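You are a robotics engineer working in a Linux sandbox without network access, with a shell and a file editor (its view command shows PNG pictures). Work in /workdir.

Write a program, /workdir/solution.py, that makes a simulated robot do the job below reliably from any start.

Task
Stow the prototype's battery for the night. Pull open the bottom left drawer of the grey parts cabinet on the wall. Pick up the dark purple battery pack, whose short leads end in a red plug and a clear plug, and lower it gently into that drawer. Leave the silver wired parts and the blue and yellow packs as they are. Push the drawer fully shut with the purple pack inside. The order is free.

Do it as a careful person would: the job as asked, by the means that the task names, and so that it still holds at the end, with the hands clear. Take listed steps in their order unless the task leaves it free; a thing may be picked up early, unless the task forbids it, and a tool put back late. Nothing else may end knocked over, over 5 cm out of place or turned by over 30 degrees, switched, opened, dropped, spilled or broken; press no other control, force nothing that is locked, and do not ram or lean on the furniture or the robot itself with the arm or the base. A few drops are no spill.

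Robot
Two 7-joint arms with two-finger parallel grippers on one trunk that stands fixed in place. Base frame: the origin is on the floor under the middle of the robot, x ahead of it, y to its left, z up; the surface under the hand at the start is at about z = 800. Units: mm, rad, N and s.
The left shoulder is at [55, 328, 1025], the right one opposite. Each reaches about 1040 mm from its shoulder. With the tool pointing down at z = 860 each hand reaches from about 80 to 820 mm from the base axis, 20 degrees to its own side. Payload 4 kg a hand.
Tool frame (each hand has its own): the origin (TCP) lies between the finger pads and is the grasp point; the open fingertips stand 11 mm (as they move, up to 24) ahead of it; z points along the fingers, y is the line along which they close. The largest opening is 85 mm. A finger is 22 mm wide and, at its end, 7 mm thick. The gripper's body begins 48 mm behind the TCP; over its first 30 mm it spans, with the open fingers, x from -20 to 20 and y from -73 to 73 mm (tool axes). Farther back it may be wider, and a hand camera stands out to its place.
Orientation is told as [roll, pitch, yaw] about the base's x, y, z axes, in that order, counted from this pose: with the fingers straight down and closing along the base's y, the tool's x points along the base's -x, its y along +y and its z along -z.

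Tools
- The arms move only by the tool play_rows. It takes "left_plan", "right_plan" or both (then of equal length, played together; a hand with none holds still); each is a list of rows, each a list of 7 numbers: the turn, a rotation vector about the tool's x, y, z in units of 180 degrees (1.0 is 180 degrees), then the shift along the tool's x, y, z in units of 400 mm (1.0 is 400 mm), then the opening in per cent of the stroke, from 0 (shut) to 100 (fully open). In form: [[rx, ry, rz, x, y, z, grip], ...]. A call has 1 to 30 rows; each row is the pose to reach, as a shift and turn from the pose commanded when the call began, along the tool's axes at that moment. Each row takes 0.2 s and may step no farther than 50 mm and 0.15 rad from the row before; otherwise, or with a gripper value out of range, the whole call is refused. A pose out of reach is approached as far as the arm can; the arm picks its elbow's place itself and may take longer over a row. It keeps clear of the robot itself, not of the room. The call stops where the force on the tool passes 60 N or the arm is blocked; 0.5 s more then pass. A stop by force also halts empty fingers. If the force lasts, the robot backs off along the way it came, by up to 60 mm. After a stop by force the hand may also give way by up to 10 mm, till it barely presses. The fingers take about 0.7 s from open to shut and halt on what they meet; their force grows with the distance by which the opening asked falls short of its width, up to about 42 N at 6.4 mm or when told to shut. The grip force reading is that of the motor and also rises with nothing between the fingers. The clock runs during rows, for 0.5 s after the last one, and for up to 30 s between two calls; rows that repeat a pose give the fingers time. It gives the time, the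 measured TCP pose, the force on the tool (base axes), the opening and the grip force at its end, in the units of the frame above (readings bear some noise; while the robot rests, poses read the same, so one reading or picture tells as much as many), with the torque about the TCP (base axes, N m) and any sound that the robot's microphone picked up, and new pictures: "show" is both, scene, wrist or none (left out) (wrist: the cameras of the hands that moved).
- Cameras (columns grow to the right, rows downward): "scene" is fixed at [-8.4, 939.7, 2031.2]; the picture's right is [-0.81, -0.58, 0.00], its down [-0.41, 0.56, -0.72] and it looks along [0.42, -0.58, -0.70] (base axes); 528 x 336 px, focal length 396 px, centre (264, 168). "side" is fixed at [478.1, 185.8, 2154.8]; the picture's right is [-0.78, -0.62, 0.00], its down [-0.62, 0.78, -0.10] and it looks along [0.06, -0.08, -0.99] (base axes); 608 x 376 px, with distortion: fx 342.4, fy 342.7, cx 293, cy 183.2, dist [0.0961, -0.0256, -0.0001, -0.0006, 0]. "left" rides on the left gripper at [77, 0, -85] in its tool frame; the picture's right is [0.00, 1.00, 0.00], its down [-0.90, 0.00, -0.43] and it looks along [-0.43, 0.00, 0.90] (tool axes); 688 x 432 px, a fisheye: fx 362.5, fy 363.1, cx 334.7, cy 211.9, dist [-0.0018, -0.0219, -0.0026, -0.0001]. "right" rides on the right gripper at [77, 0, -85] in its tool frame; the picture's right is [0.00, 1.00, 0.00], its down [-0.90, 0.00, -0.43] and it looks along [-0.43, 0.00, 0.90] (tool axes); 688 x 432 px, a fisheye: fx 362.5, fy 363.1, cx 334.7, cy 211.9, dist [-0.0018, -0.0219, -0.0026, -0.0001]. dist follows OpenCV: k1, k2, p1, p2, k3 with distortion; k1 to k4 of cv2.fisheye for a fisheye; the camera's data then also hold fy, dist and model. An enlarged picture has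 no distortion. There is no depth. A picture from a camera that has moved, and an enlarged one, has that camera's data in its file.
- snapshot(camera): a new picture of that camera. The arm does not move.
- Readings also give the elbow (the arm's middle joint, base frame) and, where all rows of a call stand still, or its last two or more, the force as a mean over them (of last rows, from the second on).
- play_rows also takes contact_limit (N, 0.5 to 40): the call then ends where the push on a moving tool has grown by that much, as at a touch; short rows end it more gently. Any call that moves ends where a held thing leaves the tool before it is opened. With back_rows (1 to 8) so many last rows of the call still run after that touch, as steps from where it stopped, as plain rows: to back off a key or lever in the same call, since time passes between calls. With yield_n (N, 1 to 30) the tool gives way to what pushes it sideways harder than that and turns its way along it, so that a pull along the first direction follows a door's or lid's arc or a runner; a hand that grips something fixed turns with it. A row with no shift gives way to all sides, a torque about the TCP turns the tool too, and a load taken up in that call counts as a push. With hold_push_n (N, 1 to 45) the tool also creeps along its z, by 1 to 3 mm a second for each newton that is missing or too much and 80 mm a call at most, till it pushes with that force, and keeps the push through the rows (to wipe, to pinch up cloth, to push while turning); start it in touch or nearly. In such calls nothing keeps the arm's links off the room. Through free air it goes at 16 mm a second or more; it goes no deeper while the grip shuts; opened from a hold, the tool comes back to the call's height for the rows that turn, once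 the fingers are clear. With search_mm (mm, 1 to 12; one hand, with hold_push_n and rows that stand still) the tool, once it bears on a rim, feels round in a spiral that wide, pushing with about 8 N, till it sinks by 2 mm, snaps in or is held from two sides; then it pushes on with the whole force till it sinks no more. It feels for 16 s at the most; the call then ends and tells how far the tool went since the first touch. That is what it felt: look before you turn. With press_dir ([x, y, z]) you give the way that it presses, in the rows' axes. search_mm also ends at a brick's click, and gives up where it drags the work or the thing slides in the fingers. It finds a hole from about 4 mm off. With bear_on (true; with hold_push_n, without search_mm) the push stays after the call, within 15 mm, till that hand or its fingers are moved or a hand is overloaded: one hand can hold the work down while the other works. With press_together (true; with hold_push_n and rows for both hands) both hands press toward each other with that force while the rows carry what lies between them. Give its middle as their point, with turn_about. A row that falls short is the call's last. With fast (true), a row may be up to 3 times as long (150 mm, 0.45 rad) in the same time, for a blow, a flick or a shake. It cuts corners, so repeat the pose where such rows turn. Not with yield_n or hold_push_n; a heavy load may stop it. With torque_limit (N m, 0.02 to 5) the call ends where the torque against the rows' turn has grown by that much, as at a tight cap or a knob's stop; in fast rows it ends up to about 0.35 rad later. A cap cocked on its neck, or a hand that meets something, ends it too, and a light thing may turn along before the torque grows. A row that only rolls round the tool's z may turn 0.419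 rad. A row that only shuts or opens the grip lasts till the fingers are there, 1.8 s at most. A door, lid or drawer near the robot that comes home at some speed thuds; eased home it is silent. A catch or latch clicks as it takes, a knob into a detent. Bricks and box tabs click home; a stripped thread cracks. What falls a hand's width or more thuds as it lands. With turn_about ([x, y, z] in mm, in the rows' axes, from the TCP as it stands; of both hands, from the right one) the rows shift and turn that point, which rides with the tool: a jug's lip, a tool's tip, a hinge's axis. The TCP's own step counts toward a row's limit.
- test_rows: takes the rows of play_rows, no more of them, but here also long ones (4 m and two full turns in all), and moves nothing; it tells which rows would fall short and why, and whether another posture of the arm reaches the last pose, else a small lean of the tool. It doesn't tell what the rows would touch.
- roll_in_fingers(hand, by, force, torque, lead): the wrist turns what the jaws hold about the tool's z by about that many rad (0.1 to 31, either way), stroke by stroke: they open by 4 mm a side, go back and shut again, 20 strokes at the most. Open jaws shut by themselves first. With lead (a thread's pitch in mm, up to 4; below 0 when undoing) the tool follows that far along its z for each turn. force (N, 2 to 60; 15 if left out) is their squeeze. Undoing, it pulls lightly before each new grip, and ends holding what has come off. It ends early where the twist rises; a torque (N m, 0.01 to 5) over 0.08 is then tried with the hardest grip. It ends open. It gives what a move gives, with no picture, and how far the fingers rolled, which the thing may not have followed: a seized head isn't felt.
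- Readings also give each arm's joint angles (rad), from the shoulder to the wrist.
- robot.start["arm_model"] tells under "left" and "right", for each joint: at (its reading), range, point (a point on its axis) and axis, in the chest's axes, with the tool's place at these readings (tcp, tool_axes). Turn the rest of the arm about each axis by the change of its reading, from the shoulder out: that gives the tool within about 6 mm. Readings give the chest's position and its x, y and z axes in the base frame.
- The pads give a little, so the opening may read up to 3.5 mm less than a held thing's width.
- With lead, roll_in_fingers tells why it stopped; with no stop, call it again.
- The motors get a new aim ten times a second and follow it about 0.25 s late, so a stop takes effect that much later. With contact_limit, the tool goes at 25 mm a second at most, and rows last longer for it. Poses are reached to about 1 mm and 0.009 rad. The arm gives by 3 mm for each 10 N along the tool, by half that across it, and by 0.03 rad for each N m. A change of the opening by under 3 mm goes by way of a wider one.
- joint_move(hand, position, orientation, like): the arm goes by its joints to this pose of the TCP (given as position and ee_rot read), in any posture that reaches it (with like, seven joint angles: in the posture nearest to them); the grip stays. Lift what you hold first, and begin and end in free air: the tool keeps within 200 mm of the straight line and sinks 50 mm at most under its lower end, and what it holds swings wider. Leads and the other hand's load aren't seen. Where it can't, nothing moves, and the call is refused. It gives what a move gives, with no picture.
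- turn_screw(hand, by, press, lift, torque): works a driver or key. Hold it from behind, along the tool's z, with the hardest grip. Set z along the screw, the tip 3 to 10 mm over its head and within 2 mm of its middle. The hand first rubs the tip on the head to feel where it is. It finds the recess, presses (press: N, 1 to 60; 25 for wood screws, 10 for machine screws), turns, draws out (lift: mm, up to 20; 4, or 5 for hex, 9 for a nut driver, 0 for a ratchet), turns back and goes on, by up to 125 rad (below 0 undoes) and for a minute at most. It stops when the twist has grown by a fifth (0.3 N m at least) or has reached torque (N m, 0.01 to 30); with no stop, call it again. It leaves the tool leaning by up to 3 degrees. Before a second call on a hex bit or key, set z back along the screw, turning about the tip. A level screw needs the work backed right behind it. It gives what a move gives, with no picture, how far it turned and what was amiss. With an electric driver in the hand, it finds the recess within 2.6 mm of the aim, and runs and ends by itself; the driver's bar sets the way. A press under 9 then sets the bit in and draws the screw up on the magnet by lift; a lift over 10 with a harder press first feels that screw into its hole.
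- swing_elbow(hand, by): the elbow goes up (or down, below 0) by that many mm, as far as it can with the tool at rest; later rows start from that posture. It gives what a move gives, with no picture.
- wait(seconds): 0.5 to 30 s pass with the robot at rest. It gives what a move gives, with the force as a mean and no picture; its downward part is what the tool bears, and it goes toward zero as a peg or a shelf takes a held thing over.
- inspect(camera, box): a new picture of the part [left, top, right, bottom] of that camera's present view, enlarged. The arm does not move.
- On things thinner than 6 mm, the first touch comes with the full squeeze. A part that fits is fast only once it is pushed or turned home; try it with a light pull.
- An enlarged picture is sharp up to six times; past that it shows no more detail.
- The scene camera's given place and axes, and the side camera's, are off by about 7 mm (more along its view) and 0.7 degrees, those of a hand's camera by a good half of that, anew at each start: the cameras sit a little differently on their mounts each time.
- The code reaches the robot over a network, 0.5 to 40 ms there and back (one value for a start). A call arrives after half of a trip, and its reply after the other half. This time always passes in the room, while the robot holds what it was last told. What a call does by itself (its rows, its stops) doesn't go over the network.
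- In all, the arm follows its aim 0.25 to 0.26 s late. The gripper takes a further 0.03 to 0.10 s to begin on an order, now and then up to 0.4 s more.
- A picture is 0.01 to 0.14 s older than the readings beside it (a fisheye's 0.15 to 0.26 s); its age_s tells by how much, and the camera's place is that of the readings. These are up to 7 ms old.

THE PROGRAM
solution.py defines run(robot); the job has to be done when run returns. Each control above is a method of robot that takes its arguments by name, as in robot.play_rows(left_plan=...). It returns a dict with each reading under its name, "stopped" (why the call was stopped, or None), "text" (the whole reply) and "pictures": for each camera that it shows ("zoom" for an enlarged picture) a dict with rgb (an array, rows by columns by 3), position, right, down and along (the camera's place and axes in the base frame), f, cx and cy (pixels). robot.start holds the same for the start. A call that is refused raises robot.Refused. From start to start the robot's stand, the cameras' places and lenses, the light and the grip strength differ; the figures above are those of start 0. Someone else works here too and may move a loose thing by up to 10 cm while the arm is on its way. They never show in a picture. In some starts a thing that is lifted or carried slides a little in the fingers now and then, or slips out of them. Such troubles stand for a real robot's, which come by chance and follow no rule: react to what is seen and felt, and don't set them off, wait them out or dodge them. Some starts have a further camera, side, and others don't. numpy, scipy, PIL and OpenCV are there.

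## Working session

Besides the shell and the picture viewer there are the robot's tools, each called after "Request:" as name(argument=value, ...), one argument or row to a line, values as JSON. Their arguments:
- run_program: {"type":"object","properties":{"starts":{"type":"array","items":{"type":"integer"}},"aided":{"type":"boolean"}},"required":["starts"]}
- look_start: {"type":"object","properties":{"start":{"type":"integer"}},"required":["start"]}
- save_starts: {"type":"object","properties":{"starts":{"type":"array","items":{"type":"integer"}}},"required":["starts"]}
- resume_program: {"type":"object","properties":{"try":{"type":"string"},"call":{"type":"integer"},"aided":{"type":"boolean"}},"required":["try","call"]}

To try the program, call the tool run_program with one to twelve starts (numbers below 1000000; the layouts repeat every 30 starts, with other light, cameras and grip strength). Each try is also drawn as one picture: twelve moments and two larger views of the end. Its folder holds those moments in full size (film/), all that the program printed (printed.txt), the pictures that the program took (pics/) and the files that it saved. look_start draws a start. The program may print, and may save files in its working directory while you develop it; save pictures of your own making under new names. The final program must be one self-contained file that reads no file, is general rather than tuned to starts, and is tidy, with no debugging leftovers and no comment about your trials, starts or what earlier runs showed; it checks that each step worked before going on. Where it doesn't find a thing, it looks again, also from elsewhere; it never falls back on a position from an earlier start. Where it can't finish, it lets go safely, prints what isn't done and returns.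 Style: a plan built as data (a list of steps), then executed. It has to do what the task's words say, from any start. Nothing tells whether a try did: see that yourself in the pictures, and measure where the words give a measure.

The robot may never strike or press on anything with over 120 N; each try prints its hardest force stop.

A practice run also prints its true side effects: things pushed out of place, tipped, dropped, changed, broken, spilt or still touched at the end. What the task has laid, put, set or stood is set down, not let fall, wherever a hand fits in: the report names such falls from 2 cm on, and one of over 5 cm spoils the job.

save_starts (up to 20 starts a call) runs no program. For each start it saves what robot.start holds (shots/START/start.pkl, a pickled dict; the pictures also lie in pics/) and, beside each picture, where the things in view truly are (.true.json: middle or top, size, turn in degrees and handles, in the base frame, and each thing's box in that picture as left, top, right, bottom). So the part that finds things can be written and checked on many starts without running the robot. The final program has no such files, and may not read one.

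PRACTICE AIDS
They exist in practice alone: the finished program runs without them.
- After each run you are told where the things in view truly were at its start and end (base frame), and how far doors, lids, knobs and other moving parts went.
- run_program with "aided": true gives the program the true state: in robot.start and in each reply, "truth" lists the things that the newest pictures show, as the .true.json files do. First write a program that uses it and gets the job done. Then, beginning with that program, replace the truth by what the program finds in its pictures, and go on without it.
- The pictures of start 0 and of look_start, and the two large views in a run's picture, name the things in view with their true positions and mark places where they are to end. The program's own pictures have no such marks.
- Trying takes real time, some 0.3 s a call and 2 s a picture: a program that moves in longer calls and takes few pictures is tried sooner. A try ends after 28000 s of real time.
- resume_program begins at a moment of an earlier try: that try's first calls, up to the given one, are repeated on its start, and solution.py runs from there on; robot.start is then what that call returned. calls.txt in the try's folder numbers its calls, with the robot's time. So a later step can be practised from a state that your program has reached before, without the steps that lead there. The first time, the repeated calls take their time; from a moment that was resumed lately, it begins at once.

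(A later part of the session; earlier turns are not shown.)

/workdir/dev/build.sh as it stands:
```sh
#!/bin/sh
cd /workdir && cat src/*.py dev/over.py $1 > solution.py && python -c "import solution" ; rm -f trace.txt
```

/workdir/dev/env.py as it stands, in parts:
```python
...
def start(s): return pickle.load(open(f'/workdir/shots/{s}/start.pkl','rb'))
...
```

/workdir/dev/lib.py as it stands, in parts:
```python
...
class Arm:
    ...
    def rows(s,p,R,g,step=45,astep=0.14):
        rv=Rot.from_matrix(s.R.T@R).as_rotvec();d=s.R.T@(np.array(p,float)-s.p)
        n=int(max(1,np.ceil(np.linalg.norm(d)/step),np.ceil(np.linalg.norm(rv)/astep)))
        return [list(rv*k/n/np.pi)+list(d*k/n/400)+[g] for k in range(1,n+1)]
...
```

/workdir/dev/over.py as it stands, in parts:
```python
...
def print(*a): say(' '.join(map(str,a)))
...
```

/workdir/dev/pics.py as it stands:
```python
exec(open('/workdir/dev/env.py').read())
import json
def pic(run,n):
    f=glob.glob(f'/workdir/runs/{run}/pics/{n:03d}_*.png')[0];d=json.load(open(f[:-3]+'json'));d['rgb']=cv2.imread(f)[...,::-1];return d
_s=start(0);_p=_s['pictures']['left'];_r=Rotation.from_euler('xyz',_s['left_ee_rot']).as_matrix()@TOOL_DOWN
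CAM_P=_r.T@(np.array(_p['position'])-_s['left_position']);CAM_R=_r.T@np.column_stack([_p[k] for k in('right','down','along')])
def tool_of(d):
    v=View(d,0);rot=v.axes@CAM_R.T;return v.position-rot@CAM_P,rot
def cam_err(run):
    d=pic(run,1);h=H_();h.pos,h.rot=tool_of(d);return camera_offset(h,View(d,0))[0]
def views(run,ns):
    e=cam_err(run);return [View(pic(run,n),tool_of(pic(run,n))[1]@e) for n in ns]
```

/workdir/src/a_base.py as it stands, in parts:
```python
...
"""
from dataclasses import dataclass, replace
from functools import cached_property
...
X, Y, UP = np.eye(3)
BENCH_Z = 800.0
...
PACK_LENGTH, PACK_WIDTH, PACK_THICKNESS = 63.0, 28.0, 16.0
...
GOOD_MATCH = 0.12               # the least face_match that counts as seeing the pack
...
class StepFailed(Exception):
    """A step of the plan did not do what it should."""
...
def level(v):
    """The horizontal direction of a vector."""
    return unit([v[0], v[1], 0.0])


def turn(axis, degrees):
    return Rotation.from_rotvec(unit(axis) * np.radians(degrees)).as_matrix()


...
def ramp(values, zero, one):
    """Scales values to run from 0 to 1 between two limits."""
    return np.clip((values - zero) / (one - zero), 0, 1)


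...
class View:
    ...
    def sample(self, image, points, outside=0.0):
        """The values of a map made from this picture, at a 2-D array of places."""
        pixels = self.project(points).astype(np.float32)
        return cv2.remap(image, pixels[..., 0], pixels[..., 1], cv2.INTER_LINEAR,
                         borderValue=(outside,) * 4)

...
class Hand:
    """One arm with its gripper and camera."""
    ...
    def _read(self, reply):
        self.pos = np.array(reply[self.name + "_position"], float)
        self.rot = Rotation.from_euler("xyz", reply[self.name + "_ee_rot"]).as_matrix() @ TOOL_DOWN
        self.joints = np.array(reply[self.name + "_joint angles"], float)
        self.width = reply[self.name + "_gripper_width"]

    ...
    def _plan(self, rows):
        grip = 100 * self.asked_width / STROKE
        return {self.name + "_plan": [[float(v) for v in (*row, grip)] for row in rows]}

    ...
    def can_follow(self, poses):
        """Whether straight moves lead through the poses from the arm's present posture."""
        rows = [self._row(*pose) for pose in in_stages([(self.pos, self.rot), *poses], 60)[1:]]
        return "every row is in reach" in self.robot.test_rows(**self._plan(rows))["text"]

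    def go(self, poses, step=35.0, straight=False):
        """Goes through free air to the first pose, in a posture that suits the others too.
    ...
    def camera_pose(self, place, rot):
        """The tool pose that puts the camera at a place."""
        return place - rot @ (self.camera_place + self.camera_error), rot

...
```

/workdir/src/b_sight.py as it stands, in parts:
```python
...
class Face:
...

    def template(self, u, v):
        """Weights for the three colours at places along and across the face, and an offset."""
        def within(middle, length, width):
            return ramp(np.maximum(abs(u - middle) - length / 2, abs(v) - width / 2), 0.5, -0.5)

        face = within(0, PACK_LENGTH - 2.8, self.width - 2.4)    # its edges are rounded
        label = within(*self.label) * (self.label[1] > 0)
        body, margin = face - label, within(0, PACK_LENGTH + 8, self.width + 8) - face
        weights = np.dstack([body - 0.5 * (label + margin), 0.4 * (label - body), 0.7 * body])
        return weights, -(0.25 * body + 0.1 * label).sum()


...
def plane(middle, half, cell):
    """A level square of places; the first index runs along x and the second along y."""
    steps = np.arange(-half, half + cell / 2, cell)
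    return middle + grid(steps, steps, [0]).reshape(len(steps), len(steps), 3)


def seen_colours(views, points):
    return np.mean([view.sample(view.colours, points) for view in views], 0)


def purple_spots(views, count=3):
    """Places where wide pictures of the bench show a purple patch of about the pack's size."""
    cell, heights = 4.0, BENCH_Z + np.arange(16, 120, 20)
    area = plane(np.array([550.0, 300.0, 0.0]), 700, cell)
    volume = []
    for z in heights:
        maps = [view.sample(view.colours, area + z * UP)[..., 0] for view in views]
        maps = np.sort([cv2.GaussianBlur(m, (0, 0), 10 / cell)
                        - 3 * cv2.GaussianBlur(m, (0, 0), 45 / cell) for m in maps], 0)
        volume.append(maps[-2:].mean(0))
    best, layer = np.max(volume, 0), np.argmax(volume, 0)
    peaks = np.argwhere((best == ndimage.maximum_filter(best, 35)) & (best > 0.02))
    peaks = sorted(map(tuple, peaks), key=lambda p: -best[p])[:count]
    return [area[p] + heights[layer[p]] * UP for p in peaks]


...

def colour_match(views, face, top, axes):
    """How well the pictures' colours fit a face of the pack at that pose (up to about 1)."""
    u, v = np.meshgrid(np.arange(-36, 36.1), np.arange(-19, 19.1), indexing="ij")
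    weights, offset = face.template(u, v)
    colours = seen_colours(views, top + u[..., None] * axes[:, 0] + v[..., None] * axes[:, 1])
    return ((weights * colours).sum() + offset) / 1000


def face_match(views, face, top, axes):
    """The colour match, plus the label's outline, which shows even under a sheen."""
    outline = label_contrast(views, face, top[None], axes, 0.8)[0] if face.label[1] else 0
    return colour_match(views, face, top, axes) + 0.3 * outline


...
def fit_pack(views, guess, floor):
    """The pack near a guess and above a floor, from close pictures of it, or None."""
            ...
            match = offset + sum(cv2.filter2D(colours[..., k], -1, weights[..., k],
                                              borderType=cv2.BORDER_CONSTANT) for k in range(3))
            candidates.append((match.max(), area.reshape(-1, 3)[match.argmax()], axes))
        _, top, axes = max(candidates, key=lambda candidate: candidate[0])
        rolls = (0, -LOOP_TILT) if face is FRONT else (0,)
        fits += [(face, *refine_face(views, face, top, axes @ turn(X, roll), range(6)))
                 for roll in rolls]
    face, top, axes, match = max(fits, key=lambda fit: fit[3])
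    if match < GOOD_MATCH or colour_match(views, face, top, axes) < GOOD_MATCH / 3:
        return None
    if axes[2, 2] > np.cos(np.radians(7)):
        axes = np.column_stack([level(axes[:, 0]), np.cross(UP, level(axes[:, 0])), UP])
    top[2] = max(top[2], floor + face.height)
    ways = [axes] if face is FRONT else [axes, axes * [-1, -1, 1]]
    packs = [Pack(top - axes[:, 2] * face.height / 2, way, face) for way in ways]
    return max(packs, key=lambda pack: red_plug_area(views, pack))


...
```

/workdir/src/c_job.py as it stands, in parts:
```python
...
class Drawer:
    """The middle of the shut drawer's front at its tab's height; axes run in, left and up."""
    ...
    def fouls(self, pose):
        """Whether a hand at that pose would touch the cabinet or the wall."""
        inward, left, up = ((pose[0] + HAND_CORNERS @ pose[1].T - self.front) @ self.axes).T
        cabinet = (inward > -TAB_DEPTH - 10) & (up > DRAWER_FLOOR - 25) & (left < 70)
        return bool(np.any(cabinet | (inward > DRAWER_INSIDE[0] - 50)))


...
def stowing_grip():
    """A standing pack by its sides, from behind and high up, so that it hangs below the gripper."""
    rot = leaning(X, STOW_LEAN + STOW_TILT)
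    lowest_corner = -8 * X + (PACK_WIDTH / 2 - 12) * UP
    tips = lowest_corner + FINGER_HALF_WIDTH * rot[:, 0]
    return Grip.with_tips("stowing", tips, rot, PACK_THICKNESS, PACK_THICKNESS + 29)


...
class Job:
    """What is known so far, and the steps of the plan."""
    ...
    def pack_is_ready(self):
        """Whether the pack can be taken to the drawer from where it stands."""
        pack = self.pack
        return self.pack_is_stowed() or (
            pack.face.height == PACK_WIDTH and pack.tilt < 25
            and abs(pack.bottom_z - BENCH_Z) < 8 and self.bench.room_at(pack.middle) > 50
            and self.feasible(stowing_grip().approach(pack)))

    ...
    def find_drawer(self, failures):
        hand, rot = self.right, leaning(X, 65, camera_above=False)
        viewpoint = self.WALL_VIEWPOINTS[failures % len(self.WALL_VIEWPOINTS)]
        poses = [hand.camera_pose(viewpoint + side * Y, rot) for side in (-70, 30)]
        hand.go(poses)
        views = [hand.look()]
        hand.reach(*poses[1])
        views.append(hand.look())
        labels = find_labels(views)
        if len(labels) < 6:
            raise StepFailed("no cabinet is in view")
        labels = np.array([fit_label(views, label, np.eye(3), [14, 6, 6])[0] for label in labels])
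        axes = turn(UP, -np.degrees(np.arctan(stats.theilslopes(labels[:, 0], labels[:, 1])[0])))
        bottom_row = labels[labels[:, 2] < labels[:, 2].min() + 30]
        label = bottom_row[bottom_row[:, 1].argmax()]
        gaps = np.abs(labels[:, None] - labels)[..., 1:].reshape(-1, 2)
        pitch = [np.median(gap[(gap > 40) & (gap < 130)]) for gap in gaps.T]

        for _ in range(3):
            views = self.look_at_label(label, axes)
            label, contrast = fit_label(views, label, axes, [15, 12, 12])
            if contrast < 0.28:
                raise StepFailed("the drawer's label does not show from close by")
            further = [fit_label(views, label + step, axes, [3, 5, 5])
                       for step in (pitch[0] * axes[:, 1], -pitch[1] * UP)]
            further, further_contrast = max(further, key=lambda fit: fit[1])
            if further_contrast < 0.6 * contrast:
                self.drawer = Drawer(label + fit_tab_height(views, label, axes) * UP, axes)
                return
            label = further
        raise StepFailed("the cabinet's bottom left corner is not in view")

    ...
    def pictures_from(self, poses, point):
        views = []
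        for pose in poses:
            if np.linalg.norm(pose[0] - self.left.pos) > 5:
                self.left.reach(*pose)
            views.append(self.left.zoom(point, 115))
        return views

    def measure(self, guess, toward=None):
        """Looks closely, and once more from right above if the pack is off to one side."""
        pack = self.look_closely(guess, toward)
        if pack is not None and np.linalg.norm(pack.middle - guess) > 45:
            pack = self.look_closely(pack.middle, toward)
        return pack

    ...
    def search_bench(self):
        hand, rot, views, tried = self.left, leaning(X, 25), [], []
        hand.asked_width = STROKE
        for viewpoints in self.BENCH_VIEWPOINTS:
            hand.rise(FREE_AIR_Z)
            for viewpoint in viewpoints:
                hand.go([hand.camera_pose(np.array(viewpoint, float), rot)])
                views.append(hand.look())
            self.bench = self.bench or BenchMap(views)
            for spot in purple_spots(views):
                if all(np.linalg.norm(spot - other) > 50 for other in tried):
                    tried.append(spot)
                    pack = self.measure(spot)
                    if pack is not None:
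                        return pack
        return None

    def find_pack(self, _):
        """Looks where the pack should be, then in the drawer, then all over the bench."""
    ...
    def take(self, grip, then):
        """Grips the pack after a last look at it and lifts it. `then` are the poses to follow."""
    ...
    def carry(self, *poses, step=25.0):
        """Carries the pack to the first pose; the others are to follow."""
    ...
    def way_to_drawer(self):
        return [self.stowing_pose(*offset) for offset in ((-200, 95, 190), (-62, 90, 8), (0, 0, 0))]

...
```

```bash
cd /workdir; cp solution.py dev/final_032.py; cat > dev/sub.py <<'E'
def sub(f,pairs):
    s=open(f).read()
    for a,b in pairs:
        assert s.count(a)==1,(f,a,s.count(a))
        s=s.replace(a,b)
    open(f,'w').write(s)
E
python - <<'E'
exec(open('dev/sub.py').read())
sub('src/b_sight.py',[
('''    def template(self, u, v):
        """Weights for the three colours at places along and across the face, and an offset."""
        def within(middle, length, width):
            return ramp(np.maximum(abs(u - middle) - length / 2, abs(v) - width / 2), 0.5, -0.5)

        face = within(0, PACK_LENGTH - 2.8, self.width - 2.4)    # its edges are rounded
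        label = within(*self.label) * (self.label[1] > 0)
        body, margin = face - label, within(0, PACK_LENGTH + 8, self.width + 8) - face
''','''    def template(self, u, v, sight=UP):
        """Weights for the three colours at places along and across the face, and an offset.

        `sight` points to the camera, in the face's axes; the flanks that it shows do not count."""
        def within(length, width, middle=(0, 0)):
            beyond = np.maximum(abs(u - middle[0]) - length / 2, abs(v - middle[1]) - width / 2)
            return ramp(beyond, 0.5, -0.5)

        def with_flanks(length, width):
            foot = sight[:2] * (self.height - 2) / max(sight[2], np.linalg.norm(sight[:2]))
            return np.maximum(within(length, width), within(length, width, foot))

        size = PACK_LENGTH - 2.8, self.width - 2.4    # its edges are rounded
        label = within(*self.label[1:], (self.label[0], 0)) * (self.label[1] > 0)
        body = within(*size) - label
        margin = with_flanks(PACK_LENGTH + 8, self.width + 8) - with_flanks(*size)
'''),
('''    area = plane(np.array([550.0, 300.0, 0.0]), 700, cell)
''','''    area = plane(np.array([730.0, 400.0, 0.0]), 550, cell)    # ahead, and not far to the right
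'''),
('''def colour_match(views, face, top, axes):
    """How well the pictures' colours fit a face of the pack at that pose (up to about 1)."""
    u, v = np.meshgrid(np.arange(-36, 36.1), np.arange(-19, 19.1), indexing="ij")
    weights, offset = face.template(u, v)
    colours = seen_colours(views, top + u[..., None] * axes[:, 0] + v[..., None] * axes[:, 1])
    return ((weights * colours).sum() + offset) / 1000
''','''def colour_match(view, face, top, axes):
    """How well a picture's colours fit a face of the pack at that pose (up to about 1)."""
    u, v = np.meshgrid(np.arange(-44, 44.1), np.arange(-27, 27.1), indexing="ij")
    weights, offset = face.template(u, v, (view.position - top) @ axes)
    colours = view.sample(view.colours, top + np.dstack([u, v]) @ axes[:, :2].T)
    return ((weights * colours).sum() + offset) / 1000


def shows_alike(views, pack):
    """Whether all pictures show the pack about as well, with no glare or finger on it."""
    matches = [colour_match(view, pack.face, pack.top, pack.axes) for view in views]
    return min(matches) > 0.55 * max(matches)


def purple_area(view, place):
    """How much purple, in mm², a picture shows around a place."""
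    return view.sample(view.colours, plane(place, 90, 1.0))[..., 0].sum()
'''),
('''    return colour_match(views, face, top, axes) + 0.3 * outline
''','''    return np.mean([colour_match(view, face, top, axes) for view in views]) + 0.3 * outline
'''),
('''    if match < GOOD_MATCH or colour_match(views, face, top, axes) < GOOD_MATCH / 3:
''','''    if min(match, max(colour_match(view, face, top, axes) for view in views)) < GOOD_MATCH:
'''),
])
sub('src/c_job.py',[
('''        hand.go(poses)
        return fit_pack(self.pictures_from(poses, guess), guess, BENCH_Z)
''','''        hand.go(poses)
        views = self.pictures_from(poses, guess)
        pack = fit_pack(views, guess, BENCH_Z)
        if pack is not None and shows_alike(views, pack):
            return pack
        if max(purple_area(view, guess) for view in views) < 150:
            return None
        point = guess if pack is None else pack.middle
        views += self.pictures_round(point, rot)
        views.sort(key=lambda view: -purple_area(view, point))
        return fit_pack(views[:4], point, BENCH_Z) or pack

    def pictures_round(self, point, rot):
        """Slanting pictures from all round a point, some of which are free of glare."""
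        views = []
        for bearing in range(0, 360, 60):
            slant = turn(turn(UP, bearing) @ level(rot[:, 0]), 22)
            pose = self.left.camera_pose(point + 255 * slant @ UP, slant @ rot)
            if not self.drawer.fouls(pose) and self.left.can_follow([pose]):
                views += self.pictures_from([pose], point)
        return views
'''),
('''                    tried.append(spot)
                    pack = self.measure(spot)
                    if pack is not None:
                        return pack
''','''                    tried.append(spot)
                    with suppress(hand.robot.Refused):
                        if (pack := self.measure(spot)) is not None:
                            return pack
'''),
])
sub('src/a_base.py',[("from dataclasses import","from contextlib import suppress\nfrom dataclasses import")])
E
cat > dev/scen_drop.py <<'E'

# scenario: the pack is let fall a few times soon after a lift
import os,zlib
PEEK=False
RNG=None;DROP=dict(left=4,at=None,n=0)
_play=Hand._play;_sf2=Hand.set_fingers
def set_fingers(h,w):
    global RNG
    _sf2(h,w)
    if RNG is None: RNG=np.random.default_rng(zlib.crc32(SPY.start['pictures']['left']['rgb'].tobytes()))
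    if h.name=='left' and w==0 and h.width>10 and DROP['left']>0:
        DROP['n']+=1;DROP['at']=int(RNG.integers(3,8)) if DROP['n']<=2 and RNG.random()<0.8 else int(RNG.integers(4,24))
    elif h.name=='left': DROP['at']=None
def play(h,rows,**o):
    if h.name=='left' and DROP['at'] is not None and 'contact_limit' not in o:
        if len(rows)>DROP['at']:
            k=max(DROP['at'],1);DROP['at']=None;DROP['left']-=1
            plan=h._plan(rows[:k]+[rows[k-1]]*5)
            for r in plan['left_plan'][k-1:]: r[6]=min(100,100*(h.width+5)/85)
            h._read(SPY.play_rows(**plan));h.asked_width=0;_play(h,[np.zeros(6)]*4);say(f'@DROP at {h.pos}')
            return 'stopped: the held thing left the tool'
        DROP['at']-=len(rows)
    return _play(h,rows,**o)
Hand._play=play;Hand.set_fingers=set_fingers
def find_drawer(job,n): job.drawer=Drawer(np.array([881.5,76,1106.]),np.eye(3))
PLAN=[replace(s,action=find_drawer) if s.action is Job.find_drawer else s for s in PLAN]
def open_drawer(job,n): pass
def drawer_is_open(job): return False
def check_ready(job,n):
    job.find_pack(n)
    if not job.pack_is_ready(): raise StepFailed('not ready')
def pick_up_pack(job,n):
    if DROP['left']>0:
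        job.take(stowing_grip(),then=job.way_to_drawer());job.carry(*job.way_to_drawer());raise StepFailed('no drop')
M={Job.open_drawer:open_drawer,Job.check_ready:check_ready,Job.pick_up_pack:pick_up_pack}
PLAN=[replace(s,action=M.get(s.action,s.action)) for s in PLAN[:8]]
E
python - <<'E'
exec(open('/workdir/dev/pics.py').read())
R='032_start2017'
for ns,g in (((70,72,74),[619,605,830]),((94,96,98),[616,665,816]),((116,118,120),[619,605,830])):
    V=views(R,ns);t=time.time();p=fit_pack(V,np.array(g,float),800);print(ns,p and (p.face.name,p.middle,p.tilt,shows_alike(V,p)),[purple_area(v,np.array(g,float)) for v in V],time.time()-t)
E
```

```text
(70, 72, 74) ('front', array([616.29, 656.23, 822.13]), np.float64(20.07573736880116), np.False_) [np.float32(124.47056), np.float32(295.56586), np.float32(692.25964)] 6.322494268417358
(94, 96, 98) None [np.float32(286.27863), np.float32(236.57715), np.float32(538.9582)] 8.247308254241943
(116, 118, 120) ('front', array([616.22, 656.39, 821.31]), np.float64(19.634109260421518), np.False_) [np.float32(120.267044), np.float32(277.71545), np.float32(689.469)] 6.69355845451355
```

```bash
cd /workdir; sed -i 's/for bearing in range(0, 360, 60):/for bearing in range(30, 360, 60):/' src/c_job.py; dev/build.sh dev/scen_drop.py; cat dev/sum.sh
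```

```text
#!/bin/sh
# short summary of traces
for d in "$@"; do echo "#### $d"; grep -v '^      \[\|^== \|joint_move left\|joint_move right' $d/trace.txt | sed 's/ red\[[^]]*\] [-0-9.]* [0-9]*//; s/  */ /g' | cut -c1-170; done
```

Request:
run_program(
  starts=[2017,43,44,45,46,47,48,49,50,51,52,53],
  aided=true,
)

```text
start 2017: the program ran to its end; ended at 376 s after 198 calls; force stops 0; side effects: none; picture: runs/033_start2017/film.png
truly, at the start (base frame, mm): bottom left parts cabinet drawer middle [955.0, 76.0, 1089.0], slid to 0.0 (shut 0.0, open 125.0); purple battery pack middle [619.0, 605.0, 843.0], turned -88.0 degrees; bottom left parts cabinet drawer inside top [956.0, 76.0, 1072.0], turned -90.0 degrees; parts dish middle [600.0, -295.0, 821.0], turned -90.0 degrees; bare spare frame middle [534.0, -130.0, 801.0], turned -20.0 degrees; red battery plug middle [608.0, 541.0, 846.0], turned 162.0 degrees; blue spare pack middle [620.0, 205.0, 808.0], turned 0.0 degrees
truly, at the end (base frame, mm): bottom left parts cabinet drawer middle [955.0, 76.0, 1089.0], slid to 0.0 (shut 0.0, open 125.0); purple battery pack middle [368.0, 340.0, 814.0], turned -129.0 degrees; black sleeved pack cable middle [380.0, 371.0, 829.0]; black pack lead middle [369.0, 329.0, 808.0]; red battery plug middle [330.0, 288.0, 822.0], turned 63.0 degrees; red balance lead middle [398.0, 374.0, 810.0]; red pack lead middle [370.0, 329.0, 807.0]; black balance lead middle [398.0, 375.0, 809.0]; black balance lead middle [398.0, 376.0, 807.0]; black balance lead middle [398.0, 376.0, 805.0]; clear balance plug middle [418.0, 391.0, 814.0], turned -129.0 degrees; blue spare pack middle [620.0, 205.0, 808.0], turned 0.0 degrees; parts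 dish middle [600.0, -295.0, 821.0], turned -90.0 degrees; axle carrier middle [627.0, 607.0, 823.0], turned -88.0 degrees; LED strip offcut middle [595.0, 638.0, 804.0]; sleeved voltage regulator middle [646.0, 605.0, 840.0], turned -92.0 degrees
truly, parts that move: bottom left parts cabinet drawer slides from 0 (shut) to 125 (open) mm: 0 at the start, 0 to 0 on the way, 0 at the end; charger mode dial turns from -40 (shut) to 40 (open) degrees: -40 at the start, -40 to -40 on the way, -40 at the end; charger start key slides from 0 (shut) to 2 (open) mm: -0 at the start, -0 to -0 on the way, -0 at the end

start 43: the program ran to its end; ended at 472 s after 315 calls; force stops 0; side effects: none; picture: runs/033_start43/film.png
truly, at the start (base frame, mm): bottom left parts cabinet drawer middle [955.0, 76.0, 1089.0], slid to 0.0 (shut 0.0, open 125.0); purple battery pack middle [619.0, 605.0, 843.0], turned -88.0 degrees; bottom left parts cabinet drawer inside top [956.0, 76.0, 1072.0], turned -90.0 degrees; parts dish middle [600.0, -295.0, 821.0], turned -90.0 degrees; bare spare frame middle [534.0, -130.0, 801.0], turned -20.0 degrees; red battery plug middle [608.0, 541.0, 846.0], turned 162.0 degrees; blue spare pack middle [620.0, 205.0, 808.0], turned 0.0 degrees
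truly, at the end (base frame, mm): bottom left parts cabinet drawer middle [955.0, 76.0, 1089.0], slid to 0.0 (shut 0.0, open 125.0); purple battery pack middle [615.0, 668.0, 817.0], turned -71.0 degrees; red slip ring lead middle [649.0, 643.0, 836.0]; red battery plug middle [626.0, 609.0, 841.0], turned 171.0 degrees; red pack lead middle [626.0, 666.0, 826.0]; black slip ring lead middle [650.0, 641.0, 835.0]; black pack lead middle [625.0, 665.0, 825.0]; red regulator lead middle [649.0, 640.0, 829.0]; black regulator lead middle [652.0, 638.0, 829.0]; slip ring plug middle [665.0, 647.0, 833.0], turned 111.0 degrees; slip ring socket middle [661.0, 644.0, 830.0], turned 111.0 degrees; sleeved voltage regulator middle [648.0, 604.0, 840.0], turned -93.0 degrees; red slip ring lead middle [679.0, 653.0, 834.0]; black slip ring lead middle [679.0, 651.0, 833.0]; black sleeved pack cable middle [589.0, 694.0, 812.0]; axle carrier middle [629.0, 605.0, 823.0], turned -92.0 degrees
truly, parts that move: bottom left parts cabinet drawer slides from 0 (shut) to 125 (open) mm: 0 at the start, 0 to 0 on the way, 0 at the end; charger mode dial turns from -40 (shut) to 40 (open) degrees: -40 at the start, -40 to -40 on the way, -40 at the end

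start 44: the program ran to its end; ended at 355 s after 178 calls; force stops 0; side effects: none; picture: runs/033_start44/film.png
truly, at the start (base frame, mm): bottom left parts cabinet drawer middle [955.0, 76.0, 1089.0], slid to 0.0 (shut 0.0, open 125.0); purple battery pack middle [619.0, 605.0, 843.0], turned -88.0 degrees; bottom left parts cabinet drawer inside top [956.0, 76.0, 1072.0], turned -90.0 degrees; parts dish middle [600.0, -295.0, 821.0], turned -90.0 degrees; bare spare frame middle [534.0, -130.0, 801.0], turned -20.0 degrees; red battery plug middle [608.0, 541.0, 846.0], turned 162.0 degrees; blue spare pack middle [620.0, 205.0, 808.0], turned 0.0 degrees
truly, at the end (base frame, mm): bottom left parts cabinet drawer middle [955.0, 76.0, 1089.0], slid to 0.0 (shut 0.0, open 125.0); purple battery pack middle [352.0, 313.0, 814.0], turned 133.0 degrees; black sleeved pack cable middle [381.0, 297.0, 828.0]; red balance lead middle [382.0, 279.0, 810.0]; black balance lead middle [383.0, 279.0, 809.0]; black balance lead middle [384.0, 279.0, 807.0]; clear balance plug middle [397.0, 257.0, 814.0], turned 132.0 degrees; black balance lead middle [385.0, 279.0, 805.0]; black pack lead middle [342.0, 313.0, 808.0]; red pack lead middle [341.0, 313.0, 807.0]; red battery plug middle [306.0, 358.0, 822.0], turned -37.0 degrees; blue spare pack middle [620.0, 205.0, 808.0], turned 0.0 degrees; yellow spare pack middle [620.0, 135.0, 808.0], turned 0.0 degrees; red spare pack lead middle [686.0, 211.0, 803.0]; black spare pack lead middle [686.0, 199.0, 803.0]; steel charging tray middle [715.0, 278.0, 809.0], turned -90.0 degrees
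truly, parts that move: bottom left parts cabinet drawer slides from 0 (shut) to 125 (open) mm: 0 at the start, 0 to 0 on the way, 0 at the end; charger mode dial turns from -40 (shut) to 40 (open) degrees: -40 at the start, -40 to -40 on the way, -40 at the end

start 45: the program ran to its end; ended at 277 s after 149 calls; force stops 0; side effects: none; picture: runs/033_start45/film.png
truly, at the start (base frame, mm): bottom left parts cabinet drawer middle [955.0, 76.0, 1089.0], slid to 0.0 (shut 0.0, open 125.0); purple battery pack middle [619.0, 605.0, 843.0], turned -88.0 degrees; bottom left parts cabinet drawer inside top [956.0, 76.0, 1072.0], turned -90.0 degrees; parts dish middle [600.0, -295.0, 821.0], turned -90.0 degrees; bare spare frame middle [534.0, -130.0, 801.0], turned -20.0 degrees; red battery plug middle [608.0, 541.0, 846.0], turned 162.0 degrees; blue spare pack middle [620.0, 205.0, 808.0], turned 0.0 degrees
truly, at the end (base frame, mm): bottom left parts cabinet drawer middle [955.0, 76.0, 1089.0], slid to 0.0 (shut 0.0, open 125.0); purple battery pack middle [340.0, 280.0, 814.0], turned -124.0 degrees; black sleeved pack cable middle [351.0, 313.0, 827.0]; red balance lead middle [367.0, 317.0, 810.0]; black balance lead middle [367.0, 317.0, 809.0]; black pack lead middle [342.0, 269.0, 808.0]; black balance lead middle [366.0, 318.0, 807.0]; red pack lead middle [343.0, 269.0, 807.0]; black balance lead middle [366.0, 319.0, 805.0]; clear balance plug middle [385.0, 336.0, 814.0], turned -125.0 degrees; red battery plug middle [306.0, 225.0, 822.0], turned 66.0 degrees; blue spare pack middle [620.0, 205.0, 808.0], turned 0.0 degrees; parts dish middle [600.0, -295.0, 821.0], turned -90.0 degrees; yellow spare pack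 middle [620.0, 135.0, 808.0], turned 0.0 degrees; bare spare frame middle [534.0, -130.0, 801.0], turned -20.0 degrees; red spare pack lead middle [686.0, 211.0, 803.0]
truly, parts that move: bottom left parts cabinet drawer slides from 0 (shut) to 125 (open) mm: 0 at the start, 0 to 0 on the way, 0 at the end; charger mode dial turns from -40 (shut) to 40 (open) degrees: -40 at the start, -40 to -40 on the way, -40 at the end

start 46: the program ran to its end; ended at 406 s after 212 calls; force stops 0; side effects: none; picture: runs/033_start46/film.png
truly, at the start (base frame, mm): bottom left parts cabinet drawer middle [955.0, 76.0, 1089.0], slid to 0.0 (shut 0.0, open 125.0); purple battery pack middle [619.0, 605.0, 843.0], turned -88.0 degrees; bottom left parts cabinet drawer inside top [956.0, 76.0, 1072.0], turned -90.0 degrees; parts dish middle [600.0, -295.0, 821.0], turned -90.0 degrees; bare spare frame middle [534.0, -130.0, 801.0], turned -20.0 degrees; red battery plug middle [608.0, 541.0, 846.0], turned 162.0 degrees; blue spare pack middle [620.0, 205.0, 808.0], turned 0.0 degrees
truly, at the end (base frame, mm): bottom left parts cabinet drawer middle [955.0, 76.0, 1089.0], slid to 0.0 (shut 0.0, open 125.0); purple battery pack middle [348.0, 301.0, 814.0], turned 128.0 degrees; black sleeved pack cable middle [376.0, 282.0, 829.0]; red balance lead middle [375.0, 264.0, 810.0]; black balance lead middle [376.0, 264.0, 809.0]; black balance lead middle [376.0, 264.0, 807.0]; black pack lead middle [337.0, 302.0, 808.0]; black balance lead middle [377.0, 264.0, 805.0]; red pack lead middle [337.0, 301.0, 807.0]; clear balance plug middle [387.0, 241.0, 814.0], turned 127.0 degrees; red battery plug middle [306.0, 350.0, 822.0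], turned -42.0 degrees; blue spare pack middle [620.0, 205.0, 808.0], turned 0.0 degrees; yellow spare pack middle [620.0, 135.0, 808.0], turned 0.0 degrees; red spare pack lead middle [686.0, 211.0, 803.0]; black spare pack lead middle [686.0, 199.0, 803.0]; steel charging tray middle [715.0, 278.0, 809.0], turned -90.0 degrees
truly, parts that move: bottom left parts cabinet drawer slides from 0 (shut) to 125 (open) mm: 0 at the start, 0 to 0 on the way, 0 at the end; charger mode dial turns from -40 (shut) to 40 (open) degrees: -40 at the start, -40 to -40 on the way, -40 at the end

start 47: the program ran to its end; ended at 324 s after 191 calls; force stops 0; side effects: none; picture: runs/033_start47/film.png
truly, at the start (base frame, mm): bottom left parts cabinet drawer middle [955.0, 76.0, 1089.0], slid to 0.0 (shut 0.0, open 125.0); purple battery pack middle [619.0, 605.0, 843.0], turned -88.0 degrees; bottom left parts cabinet drawer inside top [956.0, 76.0, 1072.0], turned -90.0 degrees; parts dish middle [600.0, -295.0, 821.0], turned -90.0 degrees; bare spare frame middle [534.0, -130.0, 801.0], turned -20.0 degrees; red battery plug middle [608.0, 541.0, 846.0], turned 162.0 degrees; blue spare pack middle [620.0, 205.0, 808.0], turned 0.0 degrees
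truly, at the end (base frame, mm): bottom left parts cabinet drawer middle [955.0, 76.0, 1089.0], slid to 0.0 (shut 0.0, open 125.0); purple battery pack middle [370.0, 335.0, 814.0], turned -127.0 degrees; black sleeved pack cable middle [383.0, 367.0, 828.0]; black pack lead middle [372.0, 324.0, 808.0]; red balance lead middle [398.0, 370.0, 811.0]; red battery plug middle [334.0, 281.0, 822.0], turned 64.0 degrees; red pack lead middle [372.0, 324.0, 807.0]; black balance lead middle [398.0, 371.0, 809.0]; black balance lead middle [398.0, 372.0, 807.0]; black balance lead middle [398.0, 373.0, 805.0]; clear balance plug middle [417.0, 389.0, 815.0], turned -127.0 degrees; blue spare pack middle [620.0, 205.0, 808.0], turned 0.0 degrees; parts dish middle [600.0, -295.0, 821.0], turned -90.0 degrees; axle carrier middle [629.0, 607.0, 823.0], turned -86.0 degrees; LED strip offcut middle [594.0, 639.0, 804.0]; yellow spare pack middle [620.0, 135.0, 808.0], turned 0.0 degrees
truly, parts that move: bottom left parts cabinet drawer slides from 0 (shut) to 125 (open) mm: 0 at the start, 0 to 0 on the way, 0 at the end; charger mode dial turns from -40 (shut) to 40 (open) degrees: -40 at the start, -40 to -40 on the way, -40 at the end

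start 48: the program ran to its end; ended at 405 s after 214 calls; force stops 0; side effects: none; picture: runs/033_start48/film.png
truly, at the start (base frame, mm): bottom left parts cabinet drawer middle [955.0, 76.0, 1089.0], slid to 0.0 (shut 0.0, open 125.0); purple battery pack middle [619.0, 605.0, 843.0], turned -88.0 degrees; parts dish middle [600.0, -295.0, 821.0], turned -90.0 degrees; bare spare frame middle [534.0, -130.0, 801.0], turned -20.0 degrees; red battery plug middle [608.0, 541.0, 846.0], turned 162.0 degrees; blue spare pack middle [620.0, 205.0, 808.0], turned 0.0 degrees
truly, at the end (base frame, mm): bottom left parts cabinet drawer middle [955.0, 76.0, 1089.0], slid to 0.0 (shut 0.0, open 125.0); purple battery pack middle [353.0, 322.0, 814.0], turned -133.0 degrees; black sleeved pack cable middle [369.0, 353.0, 827.0]; red balance lead middle [386.0, 354.0, 810.0]; black balance lead middle [385.0, 355.0, 809.0]; black pack lead middle [354.0, 311.0, 808.0]; black balance lead middle [385.0, 356.0, 807.0]; red pack lead middle [355.0, 311.0, 807.0]; black balance lead middle [385.0, 357.0, 805.0]; red battery plug middle [312.0, 272.0, 822.0], turned 57.0 degrees; clear balance plug middle [407.0, 370.0, 815.0], turned -115.0 degrees; blue spare pack middle [620.0, 205.0, 808.0], turned 0.0 degrees; parts dish middle [600.0, -295.0, 821.0], turned -90.0 degrees; axle carrier middle [628.0, 608.0, 823.0], turned -87.0 degrees; yellow spare pack middle [620.0, 135.0, 808.0], turned 0.0 degrees; LED strip offcut middle [594.0, 638.0, 804.0]
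truly, parts that move: bottom left parts cabinet drawer slides from 0 (shut) to 125 (open) mm: 0 at the start, 0 to 0 on the way, 0 at the end; charger mode dial turns from -40 (shut) to 40 (open) degrees: -40 at the start, -40 to -40 on the way, -40 at the end

start 49: the program ran to its end; ended at 379 s after 213 calls; force stops 0; side effects: regulator tipped; regulator was pushed out of place; picture: runs/033_start49/film.png
truly, at the start (base frame, mm): bottom left parts cabinet drawer middle [955.0, 76.0, 1089.0], slid to 0.0 (shut 0.0, open 125.0); purple battery pack middle [619.0, 605.0, 843.0], turned -88.0 degrees; bottom left parts cabinet drawer inside top [956.0, 76.0, 1072.0], turned -90.0 degrees; blue spare pack middle [620.0, 205.0, 808.0], turned 0.0 degrees; red battery plug middle [608.0, 541.0, 846.0], turned 162.0 degrees; parts dish middle [600.0, -295.0, 821.0], turned -90.0 degrees; steel charging tray middle [715.0, 278.0, 809.0], turned -90.0 degrees; red spare pack lead middle [686.0, 211.0, 803.0]; yellow spare pack middle [620.0, 135.0, 808.0], turned 0.0 degrees; black spare pack lead middle [686.0, 199.0, 803.0]; red pack lead middle [625.0, 598.0, 852.0]; black pack lead middle [624.0, 598.0, 851.0]; bare spare frame middle [534.0, -130.0, 801.0], turned -20.0 degrees; sleeved voltage regulator middle [645.0, 605.0, 840.0], turned -90.0 degrees; axle carrier middle [626.0, 607.0, 823.0], turned -89.0 degrees; black spare pack lead middle [686.0, 129.0, 803.0]
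truly, at the end (base frame, mm): bottom left parts cabinet drawer middle [955.0, 76.0, 1089.0], slid to 0.0 (shut 0.0, open 125.0); purple battery pack middle [377.0, 371.0, 816.0], turned -128.0 degrees; black sleeved pack cable middle [388.0, 404.0, 826.0]; red balance lead middle [407.0, 405.0, 812.0]; black balance lead middle [408.0, 405.0, 811.0]; black balance lead middle [408.0, 406.0, 809.0]; black balance lead middle [408.0, 406.0, 807.0]; clear balance plug middle [425.0, 424.0, 817.0], turned -165.0 degrees; red pack lead middle [380.0, 358.0, 804.0]; black pack lead middle [379.0, 359.0, 803.0]; red battery plug middle [336.0, 318.0, 804.0], turned 127.0 degrees; axle carrier middle [629.0, 606.0, 823.0], turned -87.0 degrees; LED strip offcut middle [594.0, 638.0, 804.0]; blue spare pack middle [620.0, 205.0, 808.0], turned 0.0 degrees; parts dish middle [600.0, -295.0, 821.0], turned -90.0 degrees; sleeved voltage regulator middle [665.0, 594.0, 823.0], turned -104.0 degrees
truly, parts that move: bottom left parts cabinet drawer slides from 0 (shut) to 125 (open) mm: 0 at the start, 0 to 0 on the way, 0 at the end; charger mode dial turns from -40 (shut) to 40 (open) degrees: -40 at the start, -40 to -40 on the way, -40 at the end; charger start key slides from 0 (shut) to 2 (open) mm: -0 at the start, -0 to -0 on the way, -0 at the end

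start 50: the program ran to its end; ended at 590 s after 282 calls; force stops 0; side effects: none; picture: runs/033_start50/film.png
truly, at the start (base frame, mm): bottom left parts cabinet drawer middle [955.0, 76.0, 1089.0], slid to 0.0 (shut 0.0, open 125.0); purple battery pack middle [619.0, 605.0, 843.0], turned -88.0 degrees; bottom left parts cabinet drawer inside top [956.0, 76.0, 1072.0], turned -90.0 degrees; parts dish middle [600.0, -295.0, 821.0], turned -90.0 degrees; bare spare frame middle [534.0, -130.0, 801.0], turned -20.0 degrees; red battery plug middle [608.0, 541.0, 846.0], turned 162.0 degrees; blue spare pack middle [620.0, 205.0, 808.0], turned 0.0 degrees
truly, at the end (base frame, mm): bottom left parts cabinet drawer middle [955.0, 76.0, 1089.0], slid to 0.0 (shut 0.0, open 125.0); purple battery pack middle [342.0, 285.0, 814.0], turned 130.0 degrees; black sleeved pack cable middle [366.0, 265.0, 830.0]; red balance lead middle [369.0, 249.0, 811.0]; black balance lead middle [370.0, 249.0, 809.0]; black balance lead middle [371.0, 249.0, 807.0]; black balance lead middle [371.0, 249.0, 805.0]; black pack lead middle [328.0, 279.0, 807.0]; red pack lead middle [328.0, 280.0, 806.0]; clear balance plug middle [383.0, 226.0, 814.0], turned 107.0 degrees; red battery plug middle [291.0, 320.0, 822.0], turned -106.0 degrees; blue spare pack middle [620.0, 205.0, 808.0], turned 0.0 degrees; yellow spare pack middle [620.0, 135.0, 808.0], turned 0.0 degrees; red spare pack lead middle [686.0, 211.0, 803.0]; black spare pack lead middle [686.0, 199.0, 803.0]; steel charging tray middle [715.0, 278.0, 809.0], turned -90.0 degrees
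truly, parts that move: bottom left parts cabinet drawer slides from 0 (shut) to 125 (open) mm: 0 at the start, 0 to 0 on the way, 0 at the end; charger mode dial turns from -40 (shut) to 40 (open) degrees: -40 at the start, -40 to -40 on the way, -40 at the end

start 51: the program ran to its end; ended at 332 s after 179 calls; force stops 0; side effects: none; picture: runs/033_start51/film.png
truly, at the start (base frame, mm): bottom left parts cabinet drawer middle [955.0, 76.0, 1089.0], slid to 0.0 (shut 0.0, open 125.0); purple battery pack middle [619.0, 605.0, 843.0], turned -88.0 degrees; bottom left parts cabinet drawer inside top [956.0, 76.0, 1072.0], turned -90.0 degrees; parts dish middle [600.0, -295.0, 821.0], turned -90.0 degrees; bare spare frame middle [534.0, -130.0, 801.0], turned -20.0 degrees; red battery plug middle [608.0, 541.0, 846.0], turned 162.0 degrees; blue spare pack middle [620.0, 205.0, 808.0], turned 0.0 degrees
truly, at the end (base frame, mm): bottom left parts cabinet drawer middle [955.0, 76.0, 1089.0], slid to 0.0 (shut 0.0, open 125.0); purple battery pack middle [370.0, 342.0, 814.0], turned 123.0 degrees; black sleeved pack cable middle [396.0, 321.0, 828.0]; red battery plug middle [332.0, 394.0, 822.0], turned -54.0 degrees; black pack lead middle [359.0, 344.0, 808.0]; red balance lead middle [393.0, 303.0, 810.0]; red pack lead middle [358.0, 343.0, 807.0]; black balance lead middle [394.0, 303.0, 809.0]; black balance lead middle [395.0, 302.0, 807.0]; black balance lead middle [396.0, 302.0, 805.0]; clear balance plug middle [404.0, 279.0, 815.0], turned 121.0 degrees; blue spare pack middle [620.0, 205.0, 808.0], turned 0.0 degrees; axle carrier middle [631.0, 606.0, 823.0], turned -86.0 degrees; sleeved voltage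 regulator middle [649.0, 605.0, 840.0], turned -87.0 degrees; steel charging tray middle [715.0, 278.0, 809.0], turned -90.0 degrees; red spare pack lead middle [686.0, 211.0, 803.0]
truly, parts that move: bottom left parts cabinet drawer slides from 0 (shut) to 125 (open) mm: 0 at the start, 0 to 0 on the way, 0 at the end; charger mode dial turns from -40 (shut) to 40 (open) degrees: -40 at the start, -40 to -40 on the way, -40 at the end; charger start key slides from 0 (shut) to 2 (open) mm: -0 at the start, -0 to -0 on the way, -0 at the end

start 52: the program ran to its end; ended at 430 s after 246 calls; force stops 0; side effects: none; picture: runs/033_start52/film.png
truly, at the start (base frame, mm): bottom left parts cabinet drawer middle [955.0, 76.0, 1089.0], slid to 0.0 (shut 0.0, open 125.0); purple battery pack middle [619.0, 605.0, 843.0], turned -88.0 degrees; bottom left parts cabinet drawer inside top [956.0, 76.0, 1072.0], turned -90.0 degrees; parts dish middle [600.0, -295.0, 821.0], turned -90.0 degrees; bare spare frame middle [534.0, -130.0, 801.0], turned -20.0 degrees; red battery plug middle [608.0, 541.0, 846.0], turned 162.0 degrees; blue spare pack middle [620.0, 205.0, 808.0], turned 0.0 degrees
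truly, at the end (base frame, mm): bottom left parts cabinet drawer middle [955.0, 76.0, 1089.0], slid to 0.0 (shut 0.0, open 125.0); purple battery pack middle [353.0, 321.0, 814.0], turned -123.0 degrees; black sleeved pack cable middle [363.0, 354.0, 827.0]; red balance lead middle [379.0, 358.0, 810.0]; black pack lead middle [355.0, 310.0, 808.0]; black balance lead middle [379.0, 359.0, 809.0]; red pack lead middle [356.0, 310.0, 807.0]; black balance lead middle [378.0, 360.0, 807.0]; black balance lead middle [378.0, 361.0, 805.0]; red battery plug middle [321.0, 265.0, 823.0], turned 67.0 degrees; clear balance plug middle [396.0, 378.0, 814.0], turned -123.0 degrees; blue spare pack middle [620.0, 205.0, 808.0], turned 0.0 degrees; parts dish middle [600.0, -295.0, 821.0], turned -90.0 degrees; yellow spare pack middle [620.0, 135.0, 808.0], turned 0.0 degrees; axle carrier middle [630.0, 607.0, 823.0], turned -84.0 degrees; bare spare frame middle [534.0, -130.0, 801.0], turned -20.0 degrees
truly, parts that move: bottom left parts cabinet drawer slides from 0 (shut) to 125 (open) mm: 0 at the start, 0 to 0 on the way, 0 at the end; charger mode dial turns from -40 (shut) to 40 (open) degrees: -40 at the start, -40 to -40 on the way, -40 at the end; charger start key slides from 0 (shut) to 2 (open) mm: -0 at the start, -0 to -0 on the way, -0 at the end

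start 53: the program ran to its end; ended at 334 s after 182 calls; force stops 0; side effects: none; picture: runs/033_start53/film.png
truly, at the start (base frame, mm): bottom left parts cabinet drawer middle [955.0, 76.0, 1089.0], slid to 0.0 (shut 0.0, open 125.0); purple battery pack middle [619.0, 605.0, 843.0], turned -88.0 degrees; bottom left parts cabinet drawer inside top [956.0, 76.0, 1072.0], turned -90.0 degrees; parts dish middle [600.0, -295.0, 821.0], turned -90.0 degrees; bare spare frame middle [534.0, -130.0, 801.0], turned -20.0 degrees; red battery plug middle [608.0, 541.0, 846.0], turned 162.0 degrees; blue spare pack middle [620.0, 205.0, 808.0], turned 0.0 degrees
truly, at the end (base frame, mm): bottom left parts cabinet drawer middle [955.0, 76.0, 1089.0], slid to 0.0 (shut 0.0, open 125.0); purple battery pack middle [367.0, 340.0, 814.0], turned -126.0 degrees; black sleeved pack cable middle [379.0, 373.0, 827.0]; red battery plug middle [333.0, 286.0, 828.0], turned 65.0 degrees; black pack lead middle [369.0, 330.0, 810.0]; red pack lead middle [370.0, 329.0, 809.0]; red balance lead middle [395.0, 376.0, 811.0]; black balance lead middle [395.0, 377.0, 809.0]; black balance lead middle [394.0, 377.0, 807.0]; black balance lead middle [394.0, 378.0, 805.0]; clear balance plug middle [413.0, 395.0, 815.0], turned -129.0 degrees; blue spare pack middle [620.0, 205.0, 808.0], turned 0.0 degrees; parts dish middle [600.0, -295.0, 821.0], turned -90.0 degrees; axle carrier middle [629.0, 603.0, 823.0], turned -96.0 degrees; LED strip offcut middle [594.0, 638.0, 804.0]; sleeved voltage regulator middle [652.0, 603.0, 839.0], turned -96.0 degrees
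truly, parts that move: bottom left parts cabinet drawer slides from 0 (shut) to 125 (open) mm: 0 at the start, 0 to 0 on the way, 0 at the end; charger mode dial turns from -40 (shut) to 40 (open) degrees: -40 at the start, -40 to -40 on the way, -40 at the end
```

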